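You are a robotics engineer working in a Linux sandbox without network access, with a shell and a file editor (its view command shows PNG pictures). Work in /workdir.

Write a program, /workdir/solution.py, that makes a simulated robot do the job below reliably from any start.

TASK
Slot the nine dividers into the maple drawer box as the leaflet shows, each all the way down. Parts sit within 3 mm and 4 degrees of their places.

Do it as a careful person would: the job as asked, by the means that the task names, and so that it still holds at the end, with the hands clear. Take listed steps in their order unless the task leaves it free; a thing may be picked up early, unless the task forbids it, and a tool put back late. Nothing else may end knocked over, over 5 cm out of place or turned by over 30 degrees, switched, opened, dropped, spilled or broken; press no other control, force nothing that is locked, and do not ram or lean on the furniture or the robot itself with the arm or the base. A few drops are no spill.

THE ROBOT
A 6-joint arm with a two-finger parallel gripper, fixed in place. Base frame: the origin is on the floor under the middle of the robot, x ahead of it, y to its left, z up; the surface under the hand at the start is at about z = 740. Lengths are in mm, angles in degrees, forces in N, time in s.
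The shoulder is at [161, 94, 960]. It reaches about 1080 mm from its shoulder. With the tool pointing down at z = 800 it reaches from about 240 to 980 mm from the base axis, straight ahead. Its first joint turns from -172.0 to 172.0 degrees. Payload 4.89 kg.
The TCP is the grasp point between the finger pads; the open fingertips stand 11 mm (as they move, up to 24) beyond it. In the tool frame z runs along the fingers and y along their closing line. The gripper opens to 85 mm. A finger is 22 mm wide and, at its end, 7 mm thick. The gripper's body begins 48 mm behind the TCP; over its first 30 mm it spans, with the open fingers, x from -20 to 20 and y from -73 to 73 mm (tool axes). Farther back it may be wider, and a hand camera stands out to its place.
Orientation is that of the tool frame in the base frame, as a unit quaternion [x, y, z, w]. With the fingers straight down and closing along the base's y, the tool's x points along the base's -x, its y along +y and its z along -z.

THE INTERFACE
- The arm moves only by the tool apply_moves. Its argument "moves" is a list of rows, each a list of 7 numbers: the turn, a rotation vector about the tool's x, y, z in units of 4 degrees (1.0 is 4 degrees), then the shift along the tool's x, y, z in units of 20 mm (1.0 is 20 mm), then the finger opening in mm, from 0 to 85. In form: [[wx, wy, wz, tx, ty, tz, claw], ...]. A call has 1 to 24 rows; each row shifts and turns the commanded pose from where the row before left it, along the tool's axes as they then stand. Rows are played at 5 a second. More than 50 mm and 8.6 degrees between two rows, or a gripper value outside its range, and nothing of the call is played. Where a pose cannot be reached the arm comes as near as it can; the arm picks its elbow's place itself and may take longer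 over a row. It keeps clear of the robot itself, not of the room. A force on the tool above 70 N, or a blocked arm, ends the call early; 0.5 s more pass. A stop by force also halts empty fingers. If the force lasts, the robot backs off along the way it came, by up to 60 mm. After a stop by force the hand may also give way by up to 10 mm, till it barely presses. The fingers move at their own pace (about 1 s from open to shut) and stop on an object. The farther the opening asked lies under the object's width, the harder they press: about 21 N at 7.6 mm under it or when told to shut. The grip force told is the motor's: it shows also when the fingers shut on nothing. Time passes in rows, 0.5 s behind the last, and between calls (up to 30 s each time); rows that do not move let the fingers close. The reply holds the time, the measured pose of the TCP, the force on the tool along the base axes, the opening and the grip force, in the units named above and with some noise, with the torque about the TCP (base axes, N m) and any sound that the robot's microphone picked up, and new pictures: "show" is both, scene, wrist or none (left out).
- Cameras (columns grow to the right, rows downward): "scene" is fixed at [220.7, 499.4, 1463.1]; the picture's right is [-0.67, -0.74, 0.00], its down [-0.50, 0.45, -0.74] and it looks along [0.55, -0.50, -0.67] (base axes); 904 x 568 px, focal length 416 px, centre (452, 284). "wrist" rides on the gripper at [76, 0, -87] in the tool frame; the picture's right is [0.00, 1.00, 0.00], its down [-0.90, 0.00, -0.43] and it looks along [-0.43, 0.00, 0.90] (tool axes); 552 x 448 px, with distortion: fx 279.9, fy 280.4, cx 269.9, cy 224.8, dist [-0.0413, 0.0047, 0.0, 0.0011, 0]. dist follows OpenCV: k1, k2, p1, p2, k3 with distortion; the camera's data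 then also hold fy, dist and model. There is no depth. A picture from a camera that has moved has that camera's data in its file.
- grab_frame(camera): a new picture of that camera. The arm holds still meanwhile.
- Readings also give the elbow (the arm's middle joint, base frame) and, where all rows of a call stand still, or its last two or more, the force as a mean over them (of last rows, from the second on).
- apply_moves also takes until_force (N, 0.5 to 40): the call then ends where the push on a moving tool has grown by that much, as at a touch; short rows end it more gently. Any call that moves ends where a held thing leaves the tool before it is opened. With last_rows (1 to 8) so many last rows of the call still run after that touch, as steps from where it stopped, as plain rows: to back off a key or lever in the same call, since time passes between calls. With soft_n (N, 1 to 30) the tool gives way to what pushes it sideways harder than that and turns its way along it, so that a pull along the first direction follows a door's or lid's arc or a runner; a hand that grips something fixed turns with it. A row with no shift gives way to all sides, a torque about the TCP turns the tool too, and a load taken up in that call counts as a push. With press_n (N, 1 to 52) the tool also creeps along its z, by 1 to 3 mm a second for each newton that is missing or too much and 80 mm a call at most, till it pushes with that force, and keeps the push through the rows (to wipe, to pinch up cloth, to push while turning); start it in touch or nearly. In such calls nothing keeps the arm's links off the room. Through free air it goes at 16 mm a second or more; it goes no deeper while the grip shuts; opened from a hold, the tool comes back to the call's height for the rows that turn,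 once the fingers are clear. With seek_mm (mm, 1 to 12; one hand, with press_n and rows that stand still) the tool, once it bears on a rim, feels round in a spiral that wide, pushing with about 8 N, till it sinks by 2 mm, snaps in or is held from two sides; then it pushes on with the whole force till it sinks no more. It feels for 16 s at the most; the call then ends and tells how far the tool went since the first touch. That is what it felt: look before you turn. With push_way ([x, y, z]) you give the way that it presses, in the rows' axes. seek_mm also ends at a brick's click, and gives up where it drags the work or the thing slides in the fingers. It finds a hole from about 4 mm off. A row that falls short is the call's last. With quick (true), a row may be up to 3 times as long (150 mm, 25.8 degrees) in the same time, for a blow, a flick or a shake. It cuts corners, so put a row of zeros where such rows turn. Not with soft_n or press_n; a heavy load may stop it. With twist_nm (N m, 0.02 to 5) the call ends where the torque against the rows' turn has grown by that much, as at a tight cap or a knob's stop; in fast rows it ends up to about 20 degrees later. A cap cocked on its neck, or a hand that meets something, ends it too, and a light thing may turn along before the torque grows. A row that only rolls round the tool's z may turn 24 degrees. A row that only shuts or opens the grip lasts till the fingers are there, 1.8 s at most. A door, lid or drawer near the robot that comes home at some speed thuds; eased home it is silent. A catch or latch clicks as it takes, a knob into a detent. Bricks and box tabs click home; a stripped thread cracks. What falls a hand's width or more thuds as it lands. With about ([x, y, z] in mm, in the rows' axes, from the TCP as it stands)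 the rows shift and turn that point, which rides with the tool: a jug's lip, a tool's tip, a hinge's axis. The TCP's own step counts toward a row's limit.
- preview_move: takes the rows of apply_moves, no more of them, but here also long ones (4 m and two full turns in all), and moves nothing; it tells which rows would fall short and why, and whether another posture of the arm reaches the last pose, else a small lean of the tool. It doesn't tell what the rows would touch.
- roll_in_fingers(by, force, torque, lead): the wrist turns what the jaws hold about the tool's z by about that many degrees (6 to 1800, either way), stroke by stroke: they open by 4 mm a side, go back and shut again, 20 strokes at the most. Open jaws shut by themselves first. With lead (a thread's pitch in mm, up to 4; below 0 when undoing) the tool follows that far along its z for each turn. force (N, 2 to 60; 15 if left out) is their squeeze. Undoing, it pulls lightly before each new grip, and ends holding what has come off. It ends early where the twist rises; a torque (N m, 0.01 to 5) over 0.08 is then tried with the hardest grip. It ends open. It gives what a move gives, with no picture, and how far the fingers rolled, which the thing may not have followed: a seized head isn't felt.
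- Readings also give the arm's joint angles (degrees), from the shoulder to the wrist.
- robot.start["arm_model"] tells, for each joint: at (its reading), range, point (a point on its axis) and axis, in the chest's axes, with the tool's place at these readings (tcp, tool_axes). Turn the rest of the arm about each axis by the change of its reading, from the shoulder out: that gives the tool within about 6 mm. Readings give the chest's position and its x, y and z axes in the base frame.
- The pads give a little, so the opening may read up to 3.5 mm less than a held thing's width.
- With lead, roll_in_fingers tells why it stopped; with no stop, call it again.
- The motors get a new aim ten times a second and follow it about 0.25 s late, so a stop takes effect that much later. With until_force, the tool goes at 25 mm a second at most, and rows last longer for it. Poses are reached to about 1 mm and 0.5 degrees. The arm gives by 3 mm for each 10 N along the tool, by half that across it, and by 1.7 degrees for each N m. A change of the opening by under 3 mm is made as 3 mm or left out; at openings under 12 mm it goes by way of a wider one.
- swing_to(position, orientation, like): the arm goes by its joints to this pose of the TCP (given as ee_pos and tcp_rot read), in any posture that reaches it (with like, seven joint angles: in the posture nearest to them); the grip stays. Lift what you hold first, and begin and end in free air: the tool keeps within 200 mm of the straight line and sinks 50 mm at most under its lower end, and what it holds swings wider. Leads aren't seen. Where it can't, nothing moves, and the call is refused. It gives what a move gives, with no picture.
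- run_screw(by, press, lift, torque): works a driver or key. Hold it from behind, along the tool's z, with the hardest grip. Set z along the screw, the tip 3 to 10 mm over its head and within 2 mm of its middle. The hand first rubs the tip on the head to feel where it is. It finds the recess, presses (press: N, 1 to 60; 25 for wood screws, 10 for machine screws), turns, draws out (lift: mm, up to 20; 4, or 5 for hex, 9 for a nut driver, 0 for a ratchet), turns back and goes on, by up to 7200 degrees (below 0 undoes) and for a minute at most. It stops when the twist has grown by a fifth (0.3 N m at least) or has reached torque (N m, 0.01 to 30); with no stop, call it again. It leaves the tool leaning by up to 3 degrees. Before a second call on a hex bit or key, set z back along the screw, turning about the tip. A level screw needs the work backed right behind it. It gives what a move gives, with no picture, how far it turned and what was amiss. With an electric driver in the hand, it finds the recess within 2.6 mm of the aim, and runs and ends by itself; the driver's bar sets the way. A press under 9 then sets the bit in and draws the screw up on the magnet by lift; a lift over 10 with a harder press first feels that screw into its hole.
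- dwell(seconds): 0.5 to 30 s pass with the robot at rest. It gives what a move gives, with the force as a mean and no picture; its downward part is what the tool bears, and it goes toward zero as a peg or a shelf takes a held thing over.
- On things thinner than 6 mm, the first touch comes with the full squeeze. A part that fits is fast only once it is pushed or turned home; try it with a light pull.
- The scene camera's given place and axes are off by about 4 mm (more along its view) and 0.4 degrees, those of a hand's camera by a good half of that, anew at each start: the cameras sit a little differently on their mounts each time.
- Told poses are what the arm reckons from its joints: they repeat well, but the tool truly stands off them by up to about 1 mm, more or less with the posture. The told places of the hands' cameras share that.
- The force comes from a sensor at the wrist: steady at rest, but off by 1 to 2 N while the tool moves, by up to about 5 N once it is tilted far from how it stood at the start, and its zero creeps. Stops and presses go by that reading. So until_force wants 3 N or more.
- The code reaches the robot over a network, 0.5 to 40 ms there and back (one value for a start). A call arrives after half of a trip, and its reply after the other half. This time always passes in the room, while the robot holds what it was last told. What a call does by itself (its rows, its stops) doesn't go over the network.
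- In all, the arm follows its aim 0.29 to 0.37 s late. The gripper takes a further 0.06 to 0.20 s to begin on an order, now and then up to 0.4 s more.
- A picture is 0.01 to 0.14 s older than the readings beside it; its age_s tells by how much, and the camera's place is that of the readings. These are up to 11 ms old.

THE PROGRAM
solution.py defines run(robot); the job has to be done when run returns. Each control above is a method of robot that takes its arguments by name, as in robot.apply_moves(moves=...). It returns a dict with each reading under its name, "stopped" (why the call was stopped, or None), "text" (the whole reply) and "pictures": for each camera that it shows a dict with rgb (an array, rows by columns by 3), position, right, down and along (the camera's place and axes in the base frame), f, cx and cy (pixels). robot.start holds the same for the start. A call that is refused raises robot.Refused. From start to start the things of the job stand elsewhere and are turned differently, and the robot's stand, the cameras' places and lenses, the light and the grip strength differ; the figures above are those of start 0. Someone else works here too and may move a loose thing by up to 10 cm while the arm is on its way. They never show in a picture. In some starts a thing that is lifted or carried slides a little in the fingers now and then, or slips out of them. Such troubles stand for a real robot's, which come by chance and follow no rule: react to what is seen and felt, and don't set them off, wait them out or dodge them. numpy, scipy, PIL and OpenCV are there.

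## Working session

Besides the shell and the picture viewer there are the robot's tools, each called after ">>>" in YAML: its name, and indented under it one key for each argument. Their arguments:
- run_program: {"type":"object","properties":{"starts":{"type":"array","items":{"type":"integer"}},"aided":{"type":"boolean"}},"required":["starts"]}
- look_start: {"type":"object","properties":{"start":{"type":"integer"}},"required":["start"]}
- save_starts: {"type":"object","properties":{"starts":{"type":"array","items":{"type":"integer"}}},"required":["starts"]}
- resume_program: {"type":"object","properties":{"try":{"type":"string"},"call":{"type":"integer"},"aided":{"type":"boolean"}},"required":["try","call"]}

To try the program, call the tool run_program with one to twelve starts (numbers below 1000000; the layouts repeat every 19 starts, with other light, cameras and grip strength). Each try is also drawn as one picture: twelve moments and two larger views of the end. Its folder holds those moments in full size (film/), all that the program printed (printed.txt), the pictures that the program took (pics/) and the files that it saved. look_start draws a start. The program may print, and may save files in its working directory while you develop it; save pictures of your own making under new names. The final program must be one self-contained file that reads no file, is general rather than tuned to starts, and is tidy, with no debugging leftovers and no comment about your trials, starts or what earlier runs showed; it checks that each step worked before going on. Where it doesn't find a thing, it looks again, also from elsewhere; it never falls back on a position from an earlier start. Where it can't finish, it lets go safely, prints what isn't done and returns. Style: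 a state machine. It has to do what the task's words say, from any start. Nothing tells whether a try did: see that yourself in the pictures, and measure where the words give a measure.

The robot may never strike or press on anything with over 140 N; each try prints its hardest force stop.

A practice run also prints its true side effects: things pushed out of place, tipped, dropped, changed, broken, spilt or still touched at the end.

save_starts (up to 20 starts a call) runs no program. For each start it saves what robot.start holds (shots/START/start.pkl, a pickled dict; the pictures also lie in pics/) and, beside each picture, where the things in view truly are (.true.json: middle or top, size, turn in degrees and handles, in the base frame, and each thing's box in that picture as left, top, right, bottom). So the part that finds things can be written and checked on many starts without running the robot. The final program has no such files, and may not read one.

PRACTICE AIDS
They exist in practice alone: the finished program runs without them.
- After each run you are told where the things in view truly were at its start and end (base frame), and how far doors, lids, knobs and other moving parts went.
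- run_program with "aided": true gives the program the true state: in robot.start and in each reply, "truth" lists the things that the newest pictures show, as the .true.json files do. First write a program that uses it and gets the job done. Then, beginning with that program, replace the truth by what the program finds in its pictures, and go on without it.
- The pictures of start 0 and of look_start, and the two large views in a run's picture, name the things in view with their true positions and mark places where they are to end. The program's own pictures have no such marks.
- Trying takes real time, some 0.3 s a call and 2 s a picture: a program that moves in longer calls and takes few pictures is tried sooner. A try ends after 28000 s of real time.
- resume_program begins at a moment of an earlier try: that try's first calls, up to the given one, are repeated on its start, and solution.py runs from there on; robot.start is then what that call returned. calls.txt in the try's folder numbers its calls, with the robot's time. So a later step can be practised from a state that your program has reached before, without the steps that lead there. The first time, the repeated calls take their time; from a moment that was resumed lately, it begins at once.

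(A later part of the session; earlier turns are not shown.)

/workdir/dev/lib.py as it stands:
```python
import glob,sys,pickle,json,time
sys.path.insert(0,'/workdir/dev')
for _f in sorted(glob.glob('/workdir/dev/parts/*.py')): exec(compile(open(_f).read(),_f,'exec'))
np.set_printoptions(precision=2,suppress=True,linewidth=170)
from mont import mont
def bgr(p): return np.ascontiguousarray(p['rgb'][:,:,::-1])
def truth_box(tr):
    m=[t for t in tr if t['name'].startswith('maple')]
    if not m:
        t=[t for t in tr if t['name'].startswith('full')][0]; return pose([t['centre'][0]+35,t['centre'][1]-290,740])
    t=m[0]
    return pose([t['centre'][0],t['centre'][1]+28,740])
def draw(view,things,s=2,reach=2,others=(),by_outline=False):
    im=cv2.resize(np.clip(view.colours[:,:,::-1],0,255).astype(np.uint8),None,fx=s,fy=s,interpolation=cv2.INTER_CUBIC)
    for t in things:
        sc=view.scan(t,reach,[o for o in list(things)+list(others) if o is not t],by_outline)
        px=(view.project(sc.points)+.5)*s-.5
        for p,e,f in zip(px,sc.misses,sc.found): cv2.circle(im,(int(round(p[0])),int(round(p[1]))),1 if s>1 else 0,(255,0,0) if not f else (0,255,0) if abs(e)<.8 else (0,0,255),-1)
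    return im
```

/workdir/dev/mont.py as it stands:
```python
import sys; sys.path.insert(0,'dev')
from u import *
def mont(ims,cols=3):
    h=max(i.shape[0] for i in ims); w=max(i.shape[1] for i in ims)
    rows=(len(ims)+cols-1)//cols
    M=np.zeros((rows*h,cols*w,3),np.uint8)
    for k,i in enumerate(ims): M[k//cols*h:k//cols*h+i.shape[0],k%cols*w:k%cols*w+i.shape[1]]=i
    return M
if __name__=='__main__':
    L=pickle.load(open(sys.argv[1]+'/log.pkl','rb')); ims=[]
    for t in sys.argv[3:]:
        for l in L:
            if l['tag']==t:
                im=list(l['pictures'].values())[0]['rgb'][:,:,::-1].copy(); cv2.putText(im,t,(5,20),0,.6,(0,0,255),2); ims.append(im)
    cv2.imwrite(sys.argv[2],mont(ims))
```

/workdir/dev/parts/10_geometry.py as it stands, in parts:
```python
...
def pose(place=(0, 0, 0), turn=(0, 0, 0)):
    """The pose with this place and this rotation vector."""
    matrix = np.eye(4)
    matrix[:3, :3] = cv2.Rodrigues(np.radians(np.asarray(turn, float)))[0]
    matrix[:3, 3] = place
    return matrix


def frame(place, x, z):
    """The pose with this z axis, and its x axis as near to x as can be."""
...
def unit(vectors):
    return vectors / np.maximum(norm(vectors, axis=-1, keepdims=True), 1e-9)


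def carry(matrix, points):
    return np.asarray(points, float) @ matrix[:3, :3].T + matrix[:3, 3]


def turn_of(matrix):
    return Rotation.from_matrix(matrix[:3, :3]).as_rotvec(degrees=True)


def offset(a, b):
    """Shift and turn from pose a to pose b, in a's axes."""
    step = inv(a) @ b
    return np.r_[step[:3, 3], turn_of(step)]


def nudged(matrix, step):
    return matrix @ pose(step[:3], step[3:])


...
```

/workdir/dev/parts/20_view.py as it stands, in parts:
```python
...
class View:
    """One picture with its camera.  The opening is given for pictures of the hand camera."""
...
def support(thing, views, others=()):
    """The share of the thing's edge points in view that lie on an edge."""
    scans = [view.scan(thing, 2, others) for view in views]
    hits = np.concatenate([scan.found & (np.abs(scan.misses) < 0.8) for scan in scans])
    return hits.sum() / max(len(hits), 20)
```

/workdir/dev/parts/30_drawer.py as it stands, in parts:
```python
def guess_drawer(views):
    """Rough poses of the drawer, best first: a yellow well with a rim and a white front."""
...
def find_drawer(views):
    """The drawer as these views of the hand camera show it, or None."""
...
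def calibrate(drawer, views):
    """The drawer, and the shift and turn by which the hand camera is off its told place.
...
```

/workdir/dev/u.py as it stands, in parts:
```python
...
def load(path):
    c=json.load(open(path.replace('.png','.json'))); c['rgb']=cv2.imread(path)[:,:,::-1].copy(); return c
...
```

```bash
cd /workdir && cat > dev/parts/50_arm.py <<'E'
# ----------------------------------------------------------------------------------- moving

class Kinematics:
    """The arm's joints, from the model that the robot gives at its start."""

    def __init__(self, start):
        model = start["arm_model"]
        chest = pose(start["chest position"])
        chest[:3, :3] = np.transpose(start["chest axes"])
        self.used = np.flatnonzero(norm(model["axis"], axis=1) > 0.5)
        self.at = np.array(model["at"])[self.used]
        self.points = carry(chest, model["point"])[self.used]
        self.axes = unit(np.array(model["axis"])[self.used] @ chest[:3, :3].T)
        x, _, z = np.array(model["tool_axes"])
        self.tool = chest @ frame(model["tcp"], x, z)
        margins = np.array([5, 5, 16, 5, 5, 4])[:, None] * (1, -1)
        self.limits = np.array(model["range"])[self.used] + margins

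    def forward(self, angles):
        """The tool's pose, and how it moves with each joint."""
        moved, points, axes = np.eye(4), [], []
        for point, axis, angle in zip(self.points, self.axes, angles - self.at):
            points.append(carry(moved, point))
            axes.append(moved[:3, :3] @ axis)
            joint = pose(turn=axis * angle)
            joint[:3, 3] = point - joint[:3, :3] @ point
            moved = moved @ joint
        tool = moved @ self.tool
        return tool, np.hstack([np.radians(np.cross(axes, tool[:3, 3] - points)), axes]).T

    def solve(self, target):
        """Joint angles for this pose in the posture of the start, or None if there are none."""
        angles = self.at.copy()
        bearings = [np.arctan2(*(p[:3, 3] - self.points[0])[1::-1]) for p in (self.tool, target)]
        angles[0] += np.degrees(bearings[1] - bearings[0])
        for _ in range(25):
            tool, rates = self.forward(angles)
            miss = np.r_[target[:3, 3] - tool[:3, 3], turn_of(target @ inv(tool))]
            if np.abs(miss).max() < 0.3:
                angles[5] = (angles[5] + 180) % 360 - 180
                inside = (angles > self.limits[:, 0]) & (angles < self.limits[:, 1])
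                return angles if inside.all() and 20 < angles[4] * np.sign(self.at[4]) < 160 else None
            step = np.linalg.solve(rates.T @ rates + 1e-4 * np.eye(6), rates.T @ miss)
            angles += step * min(1, 30 / np.abs(step[:5]).max())
            angles[2] = max(angles[2], self.limits[2, 0] - 4)
        return None


def route(start, end, twist, shares, about):
    """Tool poses on the way, on which the point about runs straight and the turn is twist."""
    lean = turn_of(pose(turn=-Z * twist) @ end @ inv(start))
    first, last = carry(start, about), carry(end, about)
    way = []
    for share in shares:
        step = pose(turn=Z * twist * share) @ pose(turn=lean * share) @ start
        step[:3, 3] += first + (last - first) * share - carry(step, about)
        way.append(step)
    return way


class Arm:
    """The robot, moved by poses."""

    def __init__(self, robot):
        self.robot = robot
        self.kinematics = Kinematics(robot.start)
        self.opening = robot.start["grip_width"]
        self.mount = np.zeros(6)
        self.note(robot.start)
        self.told_camera = inv(self.pose) @ View(robot.start["pictures"]["wrist"]).told

    def note(self, reply):
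        self.reply = reply
        self.pose = pose(reply["ee_pos"], Rotation.from_quat(reply["tcp_rot"]).as_rotvec(degrees=True))
        self.width = reply["grip_width"]
        self.force = np.array(reply.get("mean force", reply["ft_force"]))
        self.joints = np.array(reply["joint angles"])[self.kinematics.used]

    @property
    def camera(self):
        """The hand camera's pose on the tool."""
        return nudged(self.told_camera, self.mount)

    def reaches(self, target):
        return self.kinematics.solve(target) is not None

    def twist(self, start, end):
        """The turn about the upright from start to end that the last joint has room for."""
        turn = Rotation.from_matrix((end @ inv(start))[:3, :3]).as_quat()
        twist = (np.degrees(2 * np.arctan2(turn[2], turn[3])) + 180) % 360 - 180
        first = self.joints if start is self.pose else self.kinematics.solve(start)
        last = self.kinematics.solve(end)
        if first is None or last is None:
            return twist
        change = last - first
        return twist + 360 * round((change[0] - change[5] - twist) / 360)

    def play(self, rows, look=False, **guard):
        """Play rows of any number; tells whether they all ran."""
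        for first in range(0, len(rows), 24):
            if look and first + 24 >= len(rows):
                guard["show"] = "wrist"
            self.note(self.robot.apply_moves(moves=np.array(rows[first:first + 24]).tolist(), **guard))
            if self.reply["stopped"]:
                return False
        return True

    def go(self, target, opening=None, pace=45.0, about=(0, 0, 0), look=False, **guard):
        """Move to the pose, by at most pace mm a row; tells whether nothing stopped the arm."""
        self.opening = self.opening if opening is None else opening
        twist = self.twist(self.pose, target)
        sketch = route(self.pose, target, twist, np.linspace(0, 1, 9), about)
        steps = np.array([offset(a, b) for a, b in zip(sketch, sketch[1:])])
        rows = 8 * max(norm(steps[:, :3], axis=1).max() / pace, norm(steps[:, 3:], axis=1).max() / 8)
        ease = 0 if guard else 0.4
        shares = np.linspace(0, 1, int(rows * (1 + ease)) + 2)
        shares -= ease * np.sin(2 * np.pi * shares) / (2 * np.pi)
        way = route(self.pose, target, twist, shares, about)
        steps = [offset(a, b) for a, b in zip(way, way[1:])] + [np.zeros(6)] * 2
        return self.play([np.r_[s[3:] / 4, s[:3] / 20, self.opening] for s in steps], look, **guard)

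    def rest(self, opening=None, rows=3, look=False):
        """Stand still, while the fingers go to the opening."""
        self.opening = self.opening if opening is None else opening
        return self.play([np.r_[np.zeros(6), self.opening]] * rows, look)

    def view(self):
        """What the hand camera shows now."""
        if "wrist" not in self.reply.get("pictures", {}):
            self.rest(look=True)
        view = View(self.reply["pictures"]["wrist"], self.width)
        view.pose = nudged(view.told, self.mount)
        return view

    def viewpoint(self, eye, target, side):
        """A tool pose that shows the target from as near to the eye as the arm reaches."""
        home = self.kinematics.points[0] * (1, 1, 0) + Z * eye[2] + unit(eye * (1, 1, 0)) * 520
        for share in np.linspace(0, 1, 16):
            place = eye + (home - eye) * share
            tool = frame(place, side, unit(target - place) + 0.1 * side)
            tool = tool @ pose(-self.camera[:3, 3])
            if self.reaches(tool):
                return tool
        return None


E
cat > dev/logger.py <<'E'


# ---- development only
import pickle as _pickle, traceback as _tb
_run = run
class _Logged:
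    def __init__(self, robot):
        self._r = robot; self.start = robot.start; self.Refused = robot.Refused; self.log = [('start', {}, robot.start)]
    def __getattr__(self, name):
        def call(**kw):
            r = getattr(self._r, name)(**kw); self.log.append((name, kw, r)); return r
        return call
def run(robot):
    r = _Logged(robot)
    try: _run(r)
    except Exception: print('CRASH', _tb.format_exc())
    _pickle.dump(r.log, open('log.pkl', 'wb'))
    open('trace.txt', 'w').write('\n'.join(_TRACE))
E
cat > dev/build.py <<'E'
import glob,sys,re
src=''.join(open(f).read() for f in sorted(glob.glob('/workdir/dev/parts/*.py')))
if len(sys.argv)>1 and sys.argv[1]=='final':
    src=''.join(l for l in src.splitlines(True) if not l.rstrip().endswith('#dev')).rstrip()+'\n'
else:
    for f in sys.argv[1:]: src+=open(f).read()
    src+='\n_TRACE=[]\ndef trace(*a): _TRACE.append(" ".join(str(np.round(x,2)) if isinstance(x,(np.ndarray,float)) else str(x) for x in a))\nnp.set_printoptions(suppress=True,linewidth=200)\n'+open('/workdir/dev/logger.py').read()
open('/workdir/solution.py','w').write(src); compile(src,'solution.py','exec'); print(len(src.splitlines()),'lines')
E
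cat > dev/x_survey.py <<'E'
SWEEP = (
    ((-60, -230, 370), (-30, -300), -X), ((-40, -400, 370), (20, -400), -X),
    ((-90, -560, 330), (-40, -330), -X), ((-230, -380, 370), (-150, -350), -X),
    ((-220, -130, 370), (-190, -100), -X), ((-350, 0, 330), (-130, 0), -X),
    ((-220, 130, 370), (-190, 100), -X), ((-230, 380, 370), (-150, 350), -X),
    ((-90, 560, 330), (-40, 330), -X), ((-40, 370, 370), (20, 370), -X),
    ((-60, 200, 370), (-30, 280), -X), ((-20, 150, 330), (-20, 60), Y),
    ((-20, -150, 330), (-20, -60), -Y),
)
def run(robot):
    arm=Arm(robot); s=robot.start
    g=guess_drawer([View(s['pictures']['scene']),View(s['pictures']['wrist'],arm.width)])[0][:3,3]
    arm.go(arm.viewpoint(g+(-80,0,370),g+(-30,0,0),-X),0,look=True)
    vs=[arm.view()]; d=find_drawer(vs); c=d.pose[:3,3]
    for eye,t,side in SWEEP:
        T=arm.viewpoint(c+eye,c+(*t,0),side); ok=arm.go(T,look=True); vs.append(arm.view())
        e=offset(T,arm.pose); trace(ok,e,arm.joints,arm.kinematics.solve(T))
        if not ok or np.abs(e).max()>2: print(eye,arm.reply['stopped'],e)
    d,m=calibrate(d,vs); print(np.round(offset(np.eye(4),d.pose),2),m.round(2),round(support(d,vs),2),arm.reply['time_s'])
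E
python3 dev/build.py dev/x_survey.py && python3 - <<'E'
import sys; sys.path.insert(0,'dev')
from lib import *
s=pickle.load(open('shots/0/start.pkl','rb')); K=Kinematics(s)
L=pickle.load(open('runs/008_start0/log.pkl','rb')); t=time.time()
for l in L[::7]:
    T=pose(l['ee_pos'],Rotation.from_quat(l['tcp_rot']).as_rotvec(degrees=True)); q=K.solve(T); print(q,np.array(l['joint angles'])[K.used]-q)
print((time.time()-t)/len(L[::7]))
E
```

```text
672 lines
[-2.06 22.55 68.91 91.57 89.88 -1.95] [-0.04 -0.05  0.09  0.03  0.02 -0.05]
[ -2.16  29.29  95.65 124.85  89.92  87.84] [-0.04  0.01 -0.05  0.05 -0.02 -0.04]
[ -1.98  39.12  79.01 117.88  89.93  87.85] [-0.02 -0.02 -0.01  0.02 -0.03 -0.05]
[ 10.08  38.59  79.93 118.27  90.07  10.19] [0.02 0.01 0.07 0.13 0.03 0.01]
[  3.09  33.19  89.35 122.43  89.88   3.2 ] [0.01 0.01 0.05 0.07 0.02 0.  ]
[-13.96  35.48  85.48 121.1   90.08 -14.08] [-0.04  0.02 -0.08 -0.1  -0.08 -0.02]
[ -5.24  24.87 103.05 128.05  90.1   -5.48] [-0.06  0.03 -0.05 -0.05 -0.1   0.08]
[-12.9   24.26 104.   128.38  89.97 -13.13] [-0.    0.04 -0.1  -0.08  0.03  0.13]
[ -0.95  43.54  71.07 114.72  90.    -0.73] [ 0.05  0.06 -0.07 -0.12  0.    0.03]
[ -7.25  42.54  72.85 115.04  89.93  -7.14] [ 0.05 -0.04  0.05 -0.04  0.07 -0.06]
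0.0009285926818847657
```

>>> run_program:
  starts: [0,1,2,3,4,5,8,9,13,16,17,18]
  aided: true

```text
start 0: the program ran to its end; ended at 48 s after 15 calls; force stops 0; side effects: none; picture: runs/010_start0/film.png
truly, at the start (base frame, mm): long divider middle [562.0, 110.0, 773.0], turned -90.0 degrees; long divider middle [526.0, 110.0, 773.0], turned 90.0 degrees; full cross divider middle [700.0, 400.0, 773.0], turned 0.0 degrees; medium cross divider middle [700.0, 450.0, 773.0], turned 0.0 degrees; medium cross divider middle [700.0, 500.0, 773.0], turned 0.0 degrees; short cross divider middle [630.0, -245.0, 773.0], turned 0.0 degrees; short cross divider middle [630.0, -300.0, 773.0], turned 0.0 degrees; short cross divider middle [780.0, -245.0, 773.0], turned 0.0 degrees; short cross divider middle [780.0, -300.0, 773.0], turned 0.0 degrees
truly, at the end (base frame, mm): long divider middle [562.0, 110.0, 773.0], turned -90.0 degrees; long divider middle [526.0, 110.0, 773.0], turned 90.0 degrees; full cross divider middle [700.0, 400.0, 773.0], turned 0.0 degrees; medium cross divider middle [700.0, 450.0, 773.0], turned 0.0 degrees; medium cross divider middle [700.0, 500.0, 773.0], turned 0.0 degrees; short cross divider middle [630.0, -245.0, 773.0], turned 0.0 degrees; short cross divider middle [630.0, -300.0, 773.0], turned 0.0 degrees; short cross divider middle [780.0, -245.0, 773.0], turned 0.0 degrees; short cross divider middle [780.0, -300.0, 773.0], turned 0.0 degrees; maple drawer box middle [735.0, 82.0, 789.0], turned -90.0 degrees; leaflet middle [1076.0, 32.0, 873.0], turned -107.0 degrees
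[734.09 110.35 739.71   0.     0.    -0.02] [ 0.23  1.04 -3.35  0.14  0.   -0.06] 0.94 47.5

start 1: the program ran to its end; ended at 46 s after 15 calls; force stops 0; side effects: none; picture: runs/010_start1/film.png
truly, at the start (base frame, mm): long divider middle [662.0, 10.0, 773.0], turned -90.0 degrees; long divider middle [626.0, 10.0, 773.0], turned 90.0 degrees; full cross divider middle [800.0, 300.0, 773.0], turned 0.0 degrees; medium cross divider middle [800.0, 350.0, 773.0], turned 0.0 degrees; medium cross divider middle [800.0, 400.0, 773.0], turned 0.0 degrees; short cross divider middle [730.0, -345.0, 773.0], turned 0.0 degrees; short cross divider middle [730.0, -400.0, 773.0], turned 0.0 degrees; short cross divider middle [880.0, -345.0, 773.0], turned 0.0 degrees; short cross divider middle [880.0, -400.0, 773.0], turned 0.0 degrees; maple drawer box middle [835.0, -18.0, 789.0], turned -90.0 degrees
truly, at the end (base frame, mm): long divider middle [662.0, 10.0, 773.0], turned -90.0 degrees; long divider middle [626.0, 10.0, 773.0], turned 90.0 degrees; full cross divider middle [800.0, 300.0, 773.0], turned 0.0 degrees; medium cross divider middle [800.0, 350.0, 773.0], turned 0.0 degrees; medium cross divider middle [800.0, 400.0, 773.0], turned 0.0 degrees; short cross divider middle [730.0, -345.0, 773.0], turned 0.0 degrees; short cross divider middle [730.0, -400.0, 773.0], turned 0.0 degrees; short cross divider middle [880.0, -345.0, 773.0], turned 0.0 degrees; short cross divider middle [880.0, -400.0, 773.0], turned 0.0 degrees; maple drawer box middle [835.0, -18.0, 789.0], turned -90.0 degrees; leaflet middle [1164.0, -61.0, 873.0], turned -94.0 degrees
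[835.21   9.83 738.99   0.     0.    -0.02] [ 0.43  0.85  0.99 -0.01  0.09  0.05] 0.96 45.6

start 2: the program ran to its end; ended at 45 s after 15 calls; force stops 0; side effects: none; picture: runs/010_start2/film.png
truly, at the start (base frame, mm): long divider middle [612.0, 160.0, 773.0], turned -90.0 degrees; long divider middle [576.0, 160.0, 773.0], turned 90.0 degrees; full cross divider middle [750.0, 450.0, 773.0], turned 0.0 degrees; medium cross divider middle [750.0, 500.0, 773.0], turned 0.0 degrees; medium cross divider middle [750.0, 550.0, 773.0], turned 0.0 degrees; short cross divider middle [680.0, -195.0, 773.0], turned 0.0 degrees; short cross divider middle [680.0, -250.0, 773.0], turned 0.0 degrees; short cross divider middle [830.0, -195.0, 773.0], turned 0.0 degrees; short cross divider middle [830.0, -250.0, 773.0], turned 0.0 degrees; maple drawer box middle [785.0, 132.0, 789.0], turned -90.0 degrees
truly, at the end (base frame, mm): long divider middle [612.0, 160.0, 773.0], turned -90.0 degrees; long divider middle [576.0, 160.0, 773.0], turned 90.0 degrees; full cross divider middle [750.0, 450.0, 773.0], turned 0.0 degrees; medium cross divider middle [750.0, 500.0, 773.0], turned 0.0 degrees; medium cross divider middle [750.0, 550.0, 773.0], turned 0.0 degrees; short cross divider middle [680.0, -195.0, 773.0], turned 0.0 degrees; short cross divider middle [680.0, -250.0, 773.0], turned 0.0 degrees; short cross divider middle [830.0, -195.0, 773.0], turned 0.0 degrees; short cross divider middle [830.0, -250.0, 773.0], turned 0.0 degrees; maple drawer box middle [785.0, 132.0, 789.0], turned -90.0 degrees; leaflet middle [1102.0, 170.0, 873.0], turned -104.0 degrees
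[784.1  158.81 739.76  -0.     0.    -0.04] [ 0.87 -2.22 -2.45  0.24 -0.08  0.06] 0.96 44.9

start 3: the program ran to its end; ended at 47 s after 15 calls; force stops 0; side effects: none; picture: runs/010_start3/film.png
truly, at the start (base frame, mm): long divider middle [512.0, 160.0, 773.0], turned -90.0 degrees; long divider middle [476.0, 160.0, 773.0], turned 90.0 degrees; full cross divider middle [650.0, 450.0, 773.0], turned 0.0 degrees; medium cross divider middle [650.0, 500.0, 773.0], turned 0.0 degrees; medium cross divider middle [650.0, 550.0, 773.0], turned 0.0 degrees; short cross divider middle [580.0, -195.0, 773.0], turned 0.0 degrees; short cross divider middle [580.0, -250.0, 773.0], turned 0.0 degrees; short cross divider middle [730.0, -195.0, 773.0], turned 0.0 degrees; short cross divider middle [730.0, -250.0, 773.0], turned 0.0 degrees
truly, at the end (base frame, mm): long divider middle [512.0, 160.0, 773.0], turned -90.0 degrees; long divider middle [476.0, 160.0, 773.0], turned 90.0 degrees; full cross divider middle [650.0, 450.0, 773.0], turned 0.0 degrees; medium cross divider middle [650.0, 500.0, 773.0], turned 0.0 degrees; medium cross divider middle [650.0, 550.0, 773.0], turned 0.0 degrees; short cross divider middle [580.0, -195.0, 773.0], turned 0.0 degrees; short cross divider middle [580.0, -250.0, 773.0], turned 0.0 degrees; short cross divider middle [730.0, -195.0, 773.0], turned 0.0 degrees; short cross divider middle [730.0, -250.0, 773.0], turned 0.0 degrees; maple drawer box middle [685.0, 132.0, 789.0], turned -90.0 degrees; leaflet middle [1074.0, 191.0, 873.0], turned -81.0 degrees
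[685.24 159.57 739.67   0.01   0.    -0.04] [-1.16 -1.55  0.47 -0.13  0.03  0.36] 0.93 46.8

start 4: the program ran to its end; ended at 47 s after 15 calls; force stops 0; side effects: none; picture: runs/010_start4/film.png
truly, at the start (base frame, mm): long divider middle [662.0, 60.0, 773.0], turned -90.0 degrees; long divider middle [626.0, 60.0, 773.0], turned 90.0 degrees; full cross divider middle [800.0, 350.0, 773.0], turned 0.0 degrees; medium cross divider middle [800.0, 400.0, 773.0], turned 0.0 degrees; medium cross divider middle [800.0, 450.0, 773.0], turned 0.0 degrees; short cross divider middle [730.0, -295.0, 773.0], turned 0.0 degrees; short cross divider middle [730.0, -350.0, 773.0], turned 0.0 degrees; short cross divider middle [880.0, -295.0, 773.0], turned 0.0 degrees; short cross divider middle [880.0, -350.0, 773.0], turned 0.0 degrees
truly, at the end (base frame, mm): long divider middle [662.0, 60.0, 773.0], turned -90.0 degrees; long divider middle [626.0, 60.0, 773.0], turned 90.0 degrees; full cross divider middle [800.0, 350.0, 773.0], turned 0.0 degrees; medium cross divider middle [800.0, 400.0, 773.0], turned 0.0 degrees; medium cross divider middle [800.0, 450.0, 773.0], turned 0.0 degrees; short cross divider middle [730.0, -295.0, 773.0], turned 0.0 degrees; short cross divider middle [730.0, -350.0, 773.0], turned 0.0 degrees; short cross divider middle [880.0, -295.0, 773.0], turned 0.0 degrees; short cross divider middle [880.0, -350.0, 773.0], turned 0.0 degrees; maple drawer box middle [835.0, 32.0, 789.0], turned -90.0 degrees; leaflet middle [1158.0, 44.0, 873.0], turned -72.0 degrees
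[834.9   60.03 738.93   0.01   0.    -0.  ] [ 2.9   2.41  0.84 -0.01 -0.03 -0.05] 0.96 46.6

start 5: the program ran to its end; ended at 48 s after 15 calls; force stops 0; side effects: none; picture: runs/010_start5/film.png
truly, at the start (base frame, mm): long divider middle [612.0, 110.0, 773.0], turned -90.0 degrees; long divider middle [576.0, 110.0, 773.0], turned 90.0 degrees; full cross divider middle [750.0, 400.0, 773.0], turned 0.0 degrees; medium cross divider middle [750.0, 450.0, 773.0], turned 0.0 degrees; medium cross divider middle [750.0, 500.0, 773.0], turned 0.0 degrees; short cross divider middle [680.0, -245.0, 773.0], turned 0.0 degrees; short cross divider middle [680.0, -300.0, 773.0], turned 0.0 degrees; short cross divider middle [830.0, -245.0, 773.0], turned 0.0 degrees; short cross divider middle [830.0, -300.0, 773.0], turned 0.0 degrees
truly, at the end (base frame, mm): long divider middle [612.0, 110.0, 773.0], turned -90.0 degrees; long divider middle [576.0, 110.0, 773.0], turned 90.0 degrees; full cross divider middle [750.0, 400.0, 773.0], turned 0.0 degrees; medium cross divider middle [750.0, 450.0, 773.0], turned 0.0 degrees; medium cross divider middle [750.0, 500.0, 773.0], turned 0.0 degrees; short cross divider middle [680.0, -245.0, 773.0], turned 0.0 degrees; short cross divider middle [680.0, -300.0, 773.0], turned 0.0 degrees; short cross divider middle [830.0, -245.0, 773.0], turned 0.0 degrees; short cross divider middle [830.0, -300.0, 773.0], turned 0.0 degrees; maple drawer box middle [785.0, 82.0, 789.0], turned -90.0 degrees; leaflet middle [1089.0, 175.0, 873.0], turned -91.0 degrees
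[784.54 109.48 739.71  -0.    -0.    -0.06] [ 1.31  1.97 -6.34 -0.16 -0.1  -0.03] 0.94 47.6

start 8: the program ran to its end; ended at 46 s after 15 calls; force stops 0; side effects: none; picture: runs/010_start8/film.png
truly, at the start (base frame, mm): long divider middle [712.0, 110.0, 773.0], turned -90.0 degrees; long divider middle [676.0, 110.0, 773.0], turned 90.0 degrees; full cross divider middle [850.0, 400.0, 773.0], turned 0.0 degrees; medium cross divider middle [850.0, 450.0, 773.0], turned 0.0 degrees; medium cross divider middle [850.0, 500.0, 773.0], turned 0.0 degrees; short cross divider middle [780.0, -245.0, 773.0], turned 0.0 degrees; short cross divider middle [780.0, -300.0, 773.0], turned 0.0 degrees; short cross divider middle [930.0, -245.0, 773.0], turned 0.0 degrees; short cross divider middle [930.0, -300.0, 773.0], turned 0.0 degrees
truly, at the end (base frame, mm): long divider middle [712.0, 110.0, 773.0], turned -90.0 degrees; long divider middle [676.0, 110.0, 773.0], turned 90.0 degrees; full cross divider middle [850.0, 400.0, 773.0], turned 0.0 degrees; medium cross divider middle [850.0, 450.0, 773.0], turned 0.0 degrees; medium cross divider middle [850.0, 500.0, 773.0], turned 0.0 degrees; short cross divider middle [780.0, -245.0, 773.0], turned 0.0 degrees; short cross divider middle [780.0, -300.0, 773.0], turned 0.0 degrees; short cross divider middle [930.0, -245.0, 773.0], turned 0.0 degrees; short cross divider middle [930.0, -300.0, 773.0], turned 0.0 degrees; maple drawer box middle [885.0, 82.0, 789.0], turned -90.0 degrees; leaflet middle [1179.0, 29.0, 873.0], turned -82.0 degrees
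[885.11 109.73 739.95   0.    -0.    -0.04] [ 3.02  2.87  7.64 -0.   -0.15  0.12] 0.98 46.1

start 9: the program ran to its end; ended at 46 s after 15 calls; force stops 0; side effects: none; picture: runs/010_start9/film.png
truly, at the start (base frame, mm): long divider middle [612.0, 160.0, 773.0], turned -90.0 degrees; long divider middle [552.0, 142.0, 768.0], turned 90.0 degrees; full cross divider middle [750.0, 450.0, 773.0], turned 0.0 degrees; medium cross divider middle [750.0, 500.0, 773.0], turned 0.0 degrees; medium cross divider middle [750.0, 550.0, 773.0], turned 0.0 degrees; short cross divider middle [680.0, -195.0, 773.0], turned 0.0 degrees; short cross divider middle [680.0, -250.0, 773.0], turned 0.0 degrees; short cross divider middle [830.0, -195.0, 773.0], turned 0.0 degrees; short cross divider middle [830.0, -250.0, 773.0], turned 0.0 degrees
truly, at the end (base frame, mm): long divider middle [612.0, 160.0, 773.0], turned -90.0 degrees; long divider middle [552.0, 142.0, 768.0], turned 90.0 degrees; full cross divider middle [750.0, 450.0, 773.0], turned 0.0 degrees; medium cross divider middle [750.0, 500.0, 773.0], turned 0.0 degrees; medium cross divider middle [750.0, 550.0, 773.0], turned 0.0 degrees; short cross divider middle [680.0, -195.0, 773.0], turned 0.0 degrees; short cross divider middle [680.0, -250.0, 773.0], turned 0.0 degrees; short cross divider middle [830.0, -195.0, 773.0], turned 0.0 degrees; short cross divider middle [830.0, -250.0, 773.0], turned 0.0 degrees; maple drawer box middle [785.0, 132.0, 789.0], turned -90.0 degrees; leaflet middle [1107.0, 41.0, 873.0], turned -103.0 degrees
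[784.8  158.53 740.1    0.     0.    -0.05] [-1.74  1.86  4.37  0.09 -0.12  0.45] 0.96 45.9

start 13: the program ran to its end; ended at 46 s after 15 calls; force stops 0; side effects: none; picture: runs/010_start13/film.png
truly, at the start (base frame, mm): long divider middle [512.0, 110.0, 773.0], turned -90.0 degrees; long divider middle [476.0, 110.0, 773.0], turned 90.0 degrees; full cross divider middle [650.0, 400.0, 773.0], turned 0.0 degrees; medium cross divider middle [650.0, 450.0, 773.0], turned 0.0 degrees; medium cross divider middle [650.0, 500.0, 773.0], turned 0.0 degrees; short cross divider middle [580.0, -245.0, 773.0], turned 0.0 degrees; short cross divider middle [580.0, -300.0, 773.0], turned 0.0 degrees; short cross divider middle [730.0, -245.0, 773.0], turned 0.0 degrees; short cross divider middle [730.0, -300.0, 773.0], turned 0.0 degrees; maple drawer box middle [685.0, 82.0, 789.0], turned -90.0 degrees
truly, at the end (base frame, mm): long divider middle [512.0, 110.0, 773.0], turned -90.0 degrees; long divider middle [476.0, 110.0, 773.0], turned 90.0 degrees; full cross divider middle [650.0, 400.0, 773.0], turned 0.0 degrees; medium cross divider middle [650.0, 450.0, 773.0], turned 0.0 degrees; medium cross divider middle [650.0, 500.0, 773.0], turned 0.0 degrees; short cross divider middle [580.0, -245.0, 773.0], turned 0.0 degrees; short cross divider middle [580.0, -300.0, 773.0], turned 0.0 degrees; short cross divider middle [730.0, -245.0, 773.0], turned 0.0 degrees; short cross divider middle [730.0, -300.0, 773.0], turned 0.0 degrees; maple drawer box middle [685.0, 82.0, 789.0], turned -90.0 degrees; leaflet middle [1043.0, 78.0, 873.0], turned -93.0 degrees
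[685.4  109.82 739.23   0.     0.     0.04] [ 1.31  0.05  3.53  0.2   0.12 -0.06] 0.94 45.7

start 16: the program ran to its end; ended at 47 s after 15 calls; force stops 0; side effects: none; picture: runs/010_start16/film.png
truly, at the start (base frame, mm): long divider middle [512.0, 110.0, 773.0], turned -90.0 degrees; long divider middle [476.0, 110.0, 773.0], turned 90.0 degrees; full cross divider middle [650.0, 400.0, 773.0], turned 0.0 degrees; medium cross divider middle [650.0, 450.0, 773.0], turned 0.0 degrees; medium cross divider middle [650.0, 500.0, 773.0], turned 0.0 degrees; short cross divider middle [580.0, -245.0, 773.0], turned 0.0 degrees; short cross divider middle [580.0, -300.0, 773.0], turned 0.0 degrees; short cross divider middle [730.0, -245.0, 773.0], turned 0.0 degrees; short cross divider middle [730.0, -300.0, 773.0], turned 0.0 degrees
truly, at the end (base frame, mm): long divider middle [512.0, 110.0, 773.0], turned -90.0 degrees; long divider middle [476.0, 110.0, 773.0], turned 90.0 degrees; full cross divider middle [650.0, 400.0, 773.0], turned 0.0 degrees; medium cross divider middle [650.0, 450.0, 773.0], turned 0.0 degrees; medium cross divider middle [650.0, 500.0, 773.0], turned 0.0 degrees; short cross divider middle [580.0, -245.0, 773.0], turned 0.0 degrees; short cross divider middle [580.0, -300.0, 773.0], turned 0.0 degrees; short cross divider middle [730.0, -245.0, 773.0], turned 0.0 degrees; short cross divider middle [730.0, -300.0, 773.0], turned 0.0 degrees; maple drawer box middle [685.0, 82.0, 789.0], turned -90.0 degrees; leaflet middle [1040.0, -2.0, 873.0], turned -87.0 degrees
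[684.62 109.79 739.94   0.     0.     0.01] [-0.53  1.27 -0.94 -0.06  0.1  -0.18] 0.94 47.1

start 17: the program ran to its end; ended at 47 s after 15 calls; force stops 0; side effects: none; picture: runs/010_start17/film.png
truly, at the start (base frame, mm): long divider middle [712.0, 60.0, 773.0], turned -90.0 degrees; long divider middle [676.0, 60.0, 773.0], turned 90.0 degrees; full cross divider middle [850.0, 350.0, 773.0], turned 0.0 degrees; medium cross divider middle [850.0, 400.0, 773.0], turned 0.0 degrees; medium cross divider middle [850.0, 450.0, 773.0], turned 0.0 degrees; short cross divider middle [780.0, -295.0, 773.0], turned 0.0 degrees; short cross divider middle [780.0, -350.0, 773.0], turned 0.0 degrees; short cross divider middle [930.0, -295.0, 773.0], turned 0.0 degrees; short cross divider middle [930.0, -350.0, 773.0], turned 0.0 degrees
truly, at the end (base frame, mm): long divider middle [712.0, 60.0, 773.0], turned -90.0 degrees; long divider middle [676.0, 60.0, 773.0], turned 90.0 degrees; full cross divider middle [850.0, 350.0, 773.0], turned 0.0 degrees; medium cross divider middle [850.0, 400.0, 773.0], turned 0.0 degrees; medium cross divider middle [850.0, 450.0, 773.0], turned 0.0 degrees; short cross divider middle [780.0, -295.0, 773.0], turned 0.0 degrees; short cross divider middle [780.0, -350.0, 773.0], turned 0.0 degrees; short cross divider middle [930.0, -295.0, 773.0], turned 0.0 degrees; short cross divider middle [930.0, -350.0, 773.0], turned 0.0 degrees; maple drawer box middle [885.0, 32.0, 789.0], turned -90.0 degrees; leaflet middle [1224.0, -73.0, 873.0], turned -79.0 degrees
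[884.25  58.22 739.55   0.     0.    -0.13] [-1.62  1.13  0.47 -0.2   0.04 -0.17] 0.94 46.8

start 18: the program ran to its end; ended at 45 s after 15 calls; force stops 0; side effects: none; picture: runs/010_start18/film.png
truly, at the start (base frame, mm): long divider middle [712.0, 160.0, 773.0], turned -90.0 degrees; long divider middle [676.0, 160.0, 773.0], turned 90.0 degrees; full cross divider middle [850.0, 450.0, 773.0], turned 0.0 degrees; medium cross divider middle [850.0, 500.0, 773.0], turned 0.0 degrees; medium cross divider middle [850.0, 550.0, 773.0], turned 0.0 degrees; short cross divider middle [780.0, -195.0, 773.0], turned 0.0 degrees; short cross divider middle [780.0, -250.0, 773.0], turned 0.0 degrees; short cross divider middle [930.0, -195.0, 773.0], turned 0.0 degrees; short cross divider middle [930.0, -250.0, 773.0], turned 0.0 degrees; maple drawer box middle [885.0, 132.0, 789.0], turned -90.0 degrees
truly, at the end (base frame, mm): long divider middle [712.0, 160.0, 773.0], turned -90.0 degrees; long divider middle [676.0, 160.0, 773.0], turned 90.0 degrees; full cross divider middle [850.0, 450.0, 773.0], turned 0.0 degrees; medium cross divider middle [850.0, 500.0, 773.0], turned 0.0 degrees; medium cross divider middle [850.0, 550.0, 773.0], turned 0.0 degrees; short cross divider middle [780.0, -195.0, 773.0], turned 0.0 degrees; short cross divider middle [780.0, -250.0, 773.0], turned 0.0 degrees; short cross divider middle [930.0, -195.0, 773.0], turned 0.0 degrees; short cross divider middle [930.0, -250.0, 773.0], turned 0.0 degrees; maple drawer box middle [885.0, 132.0, 789.0], turned -90.0 degrees; leaflet middle [1267.0, 205.0, 873.0], turned -86.0 degrees
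[885.08 159.49 739.04   0.     0.    -0.04] [ 0.51 -0.04 -3.14  0.    0.17  0.03] 0.95 45.2
```

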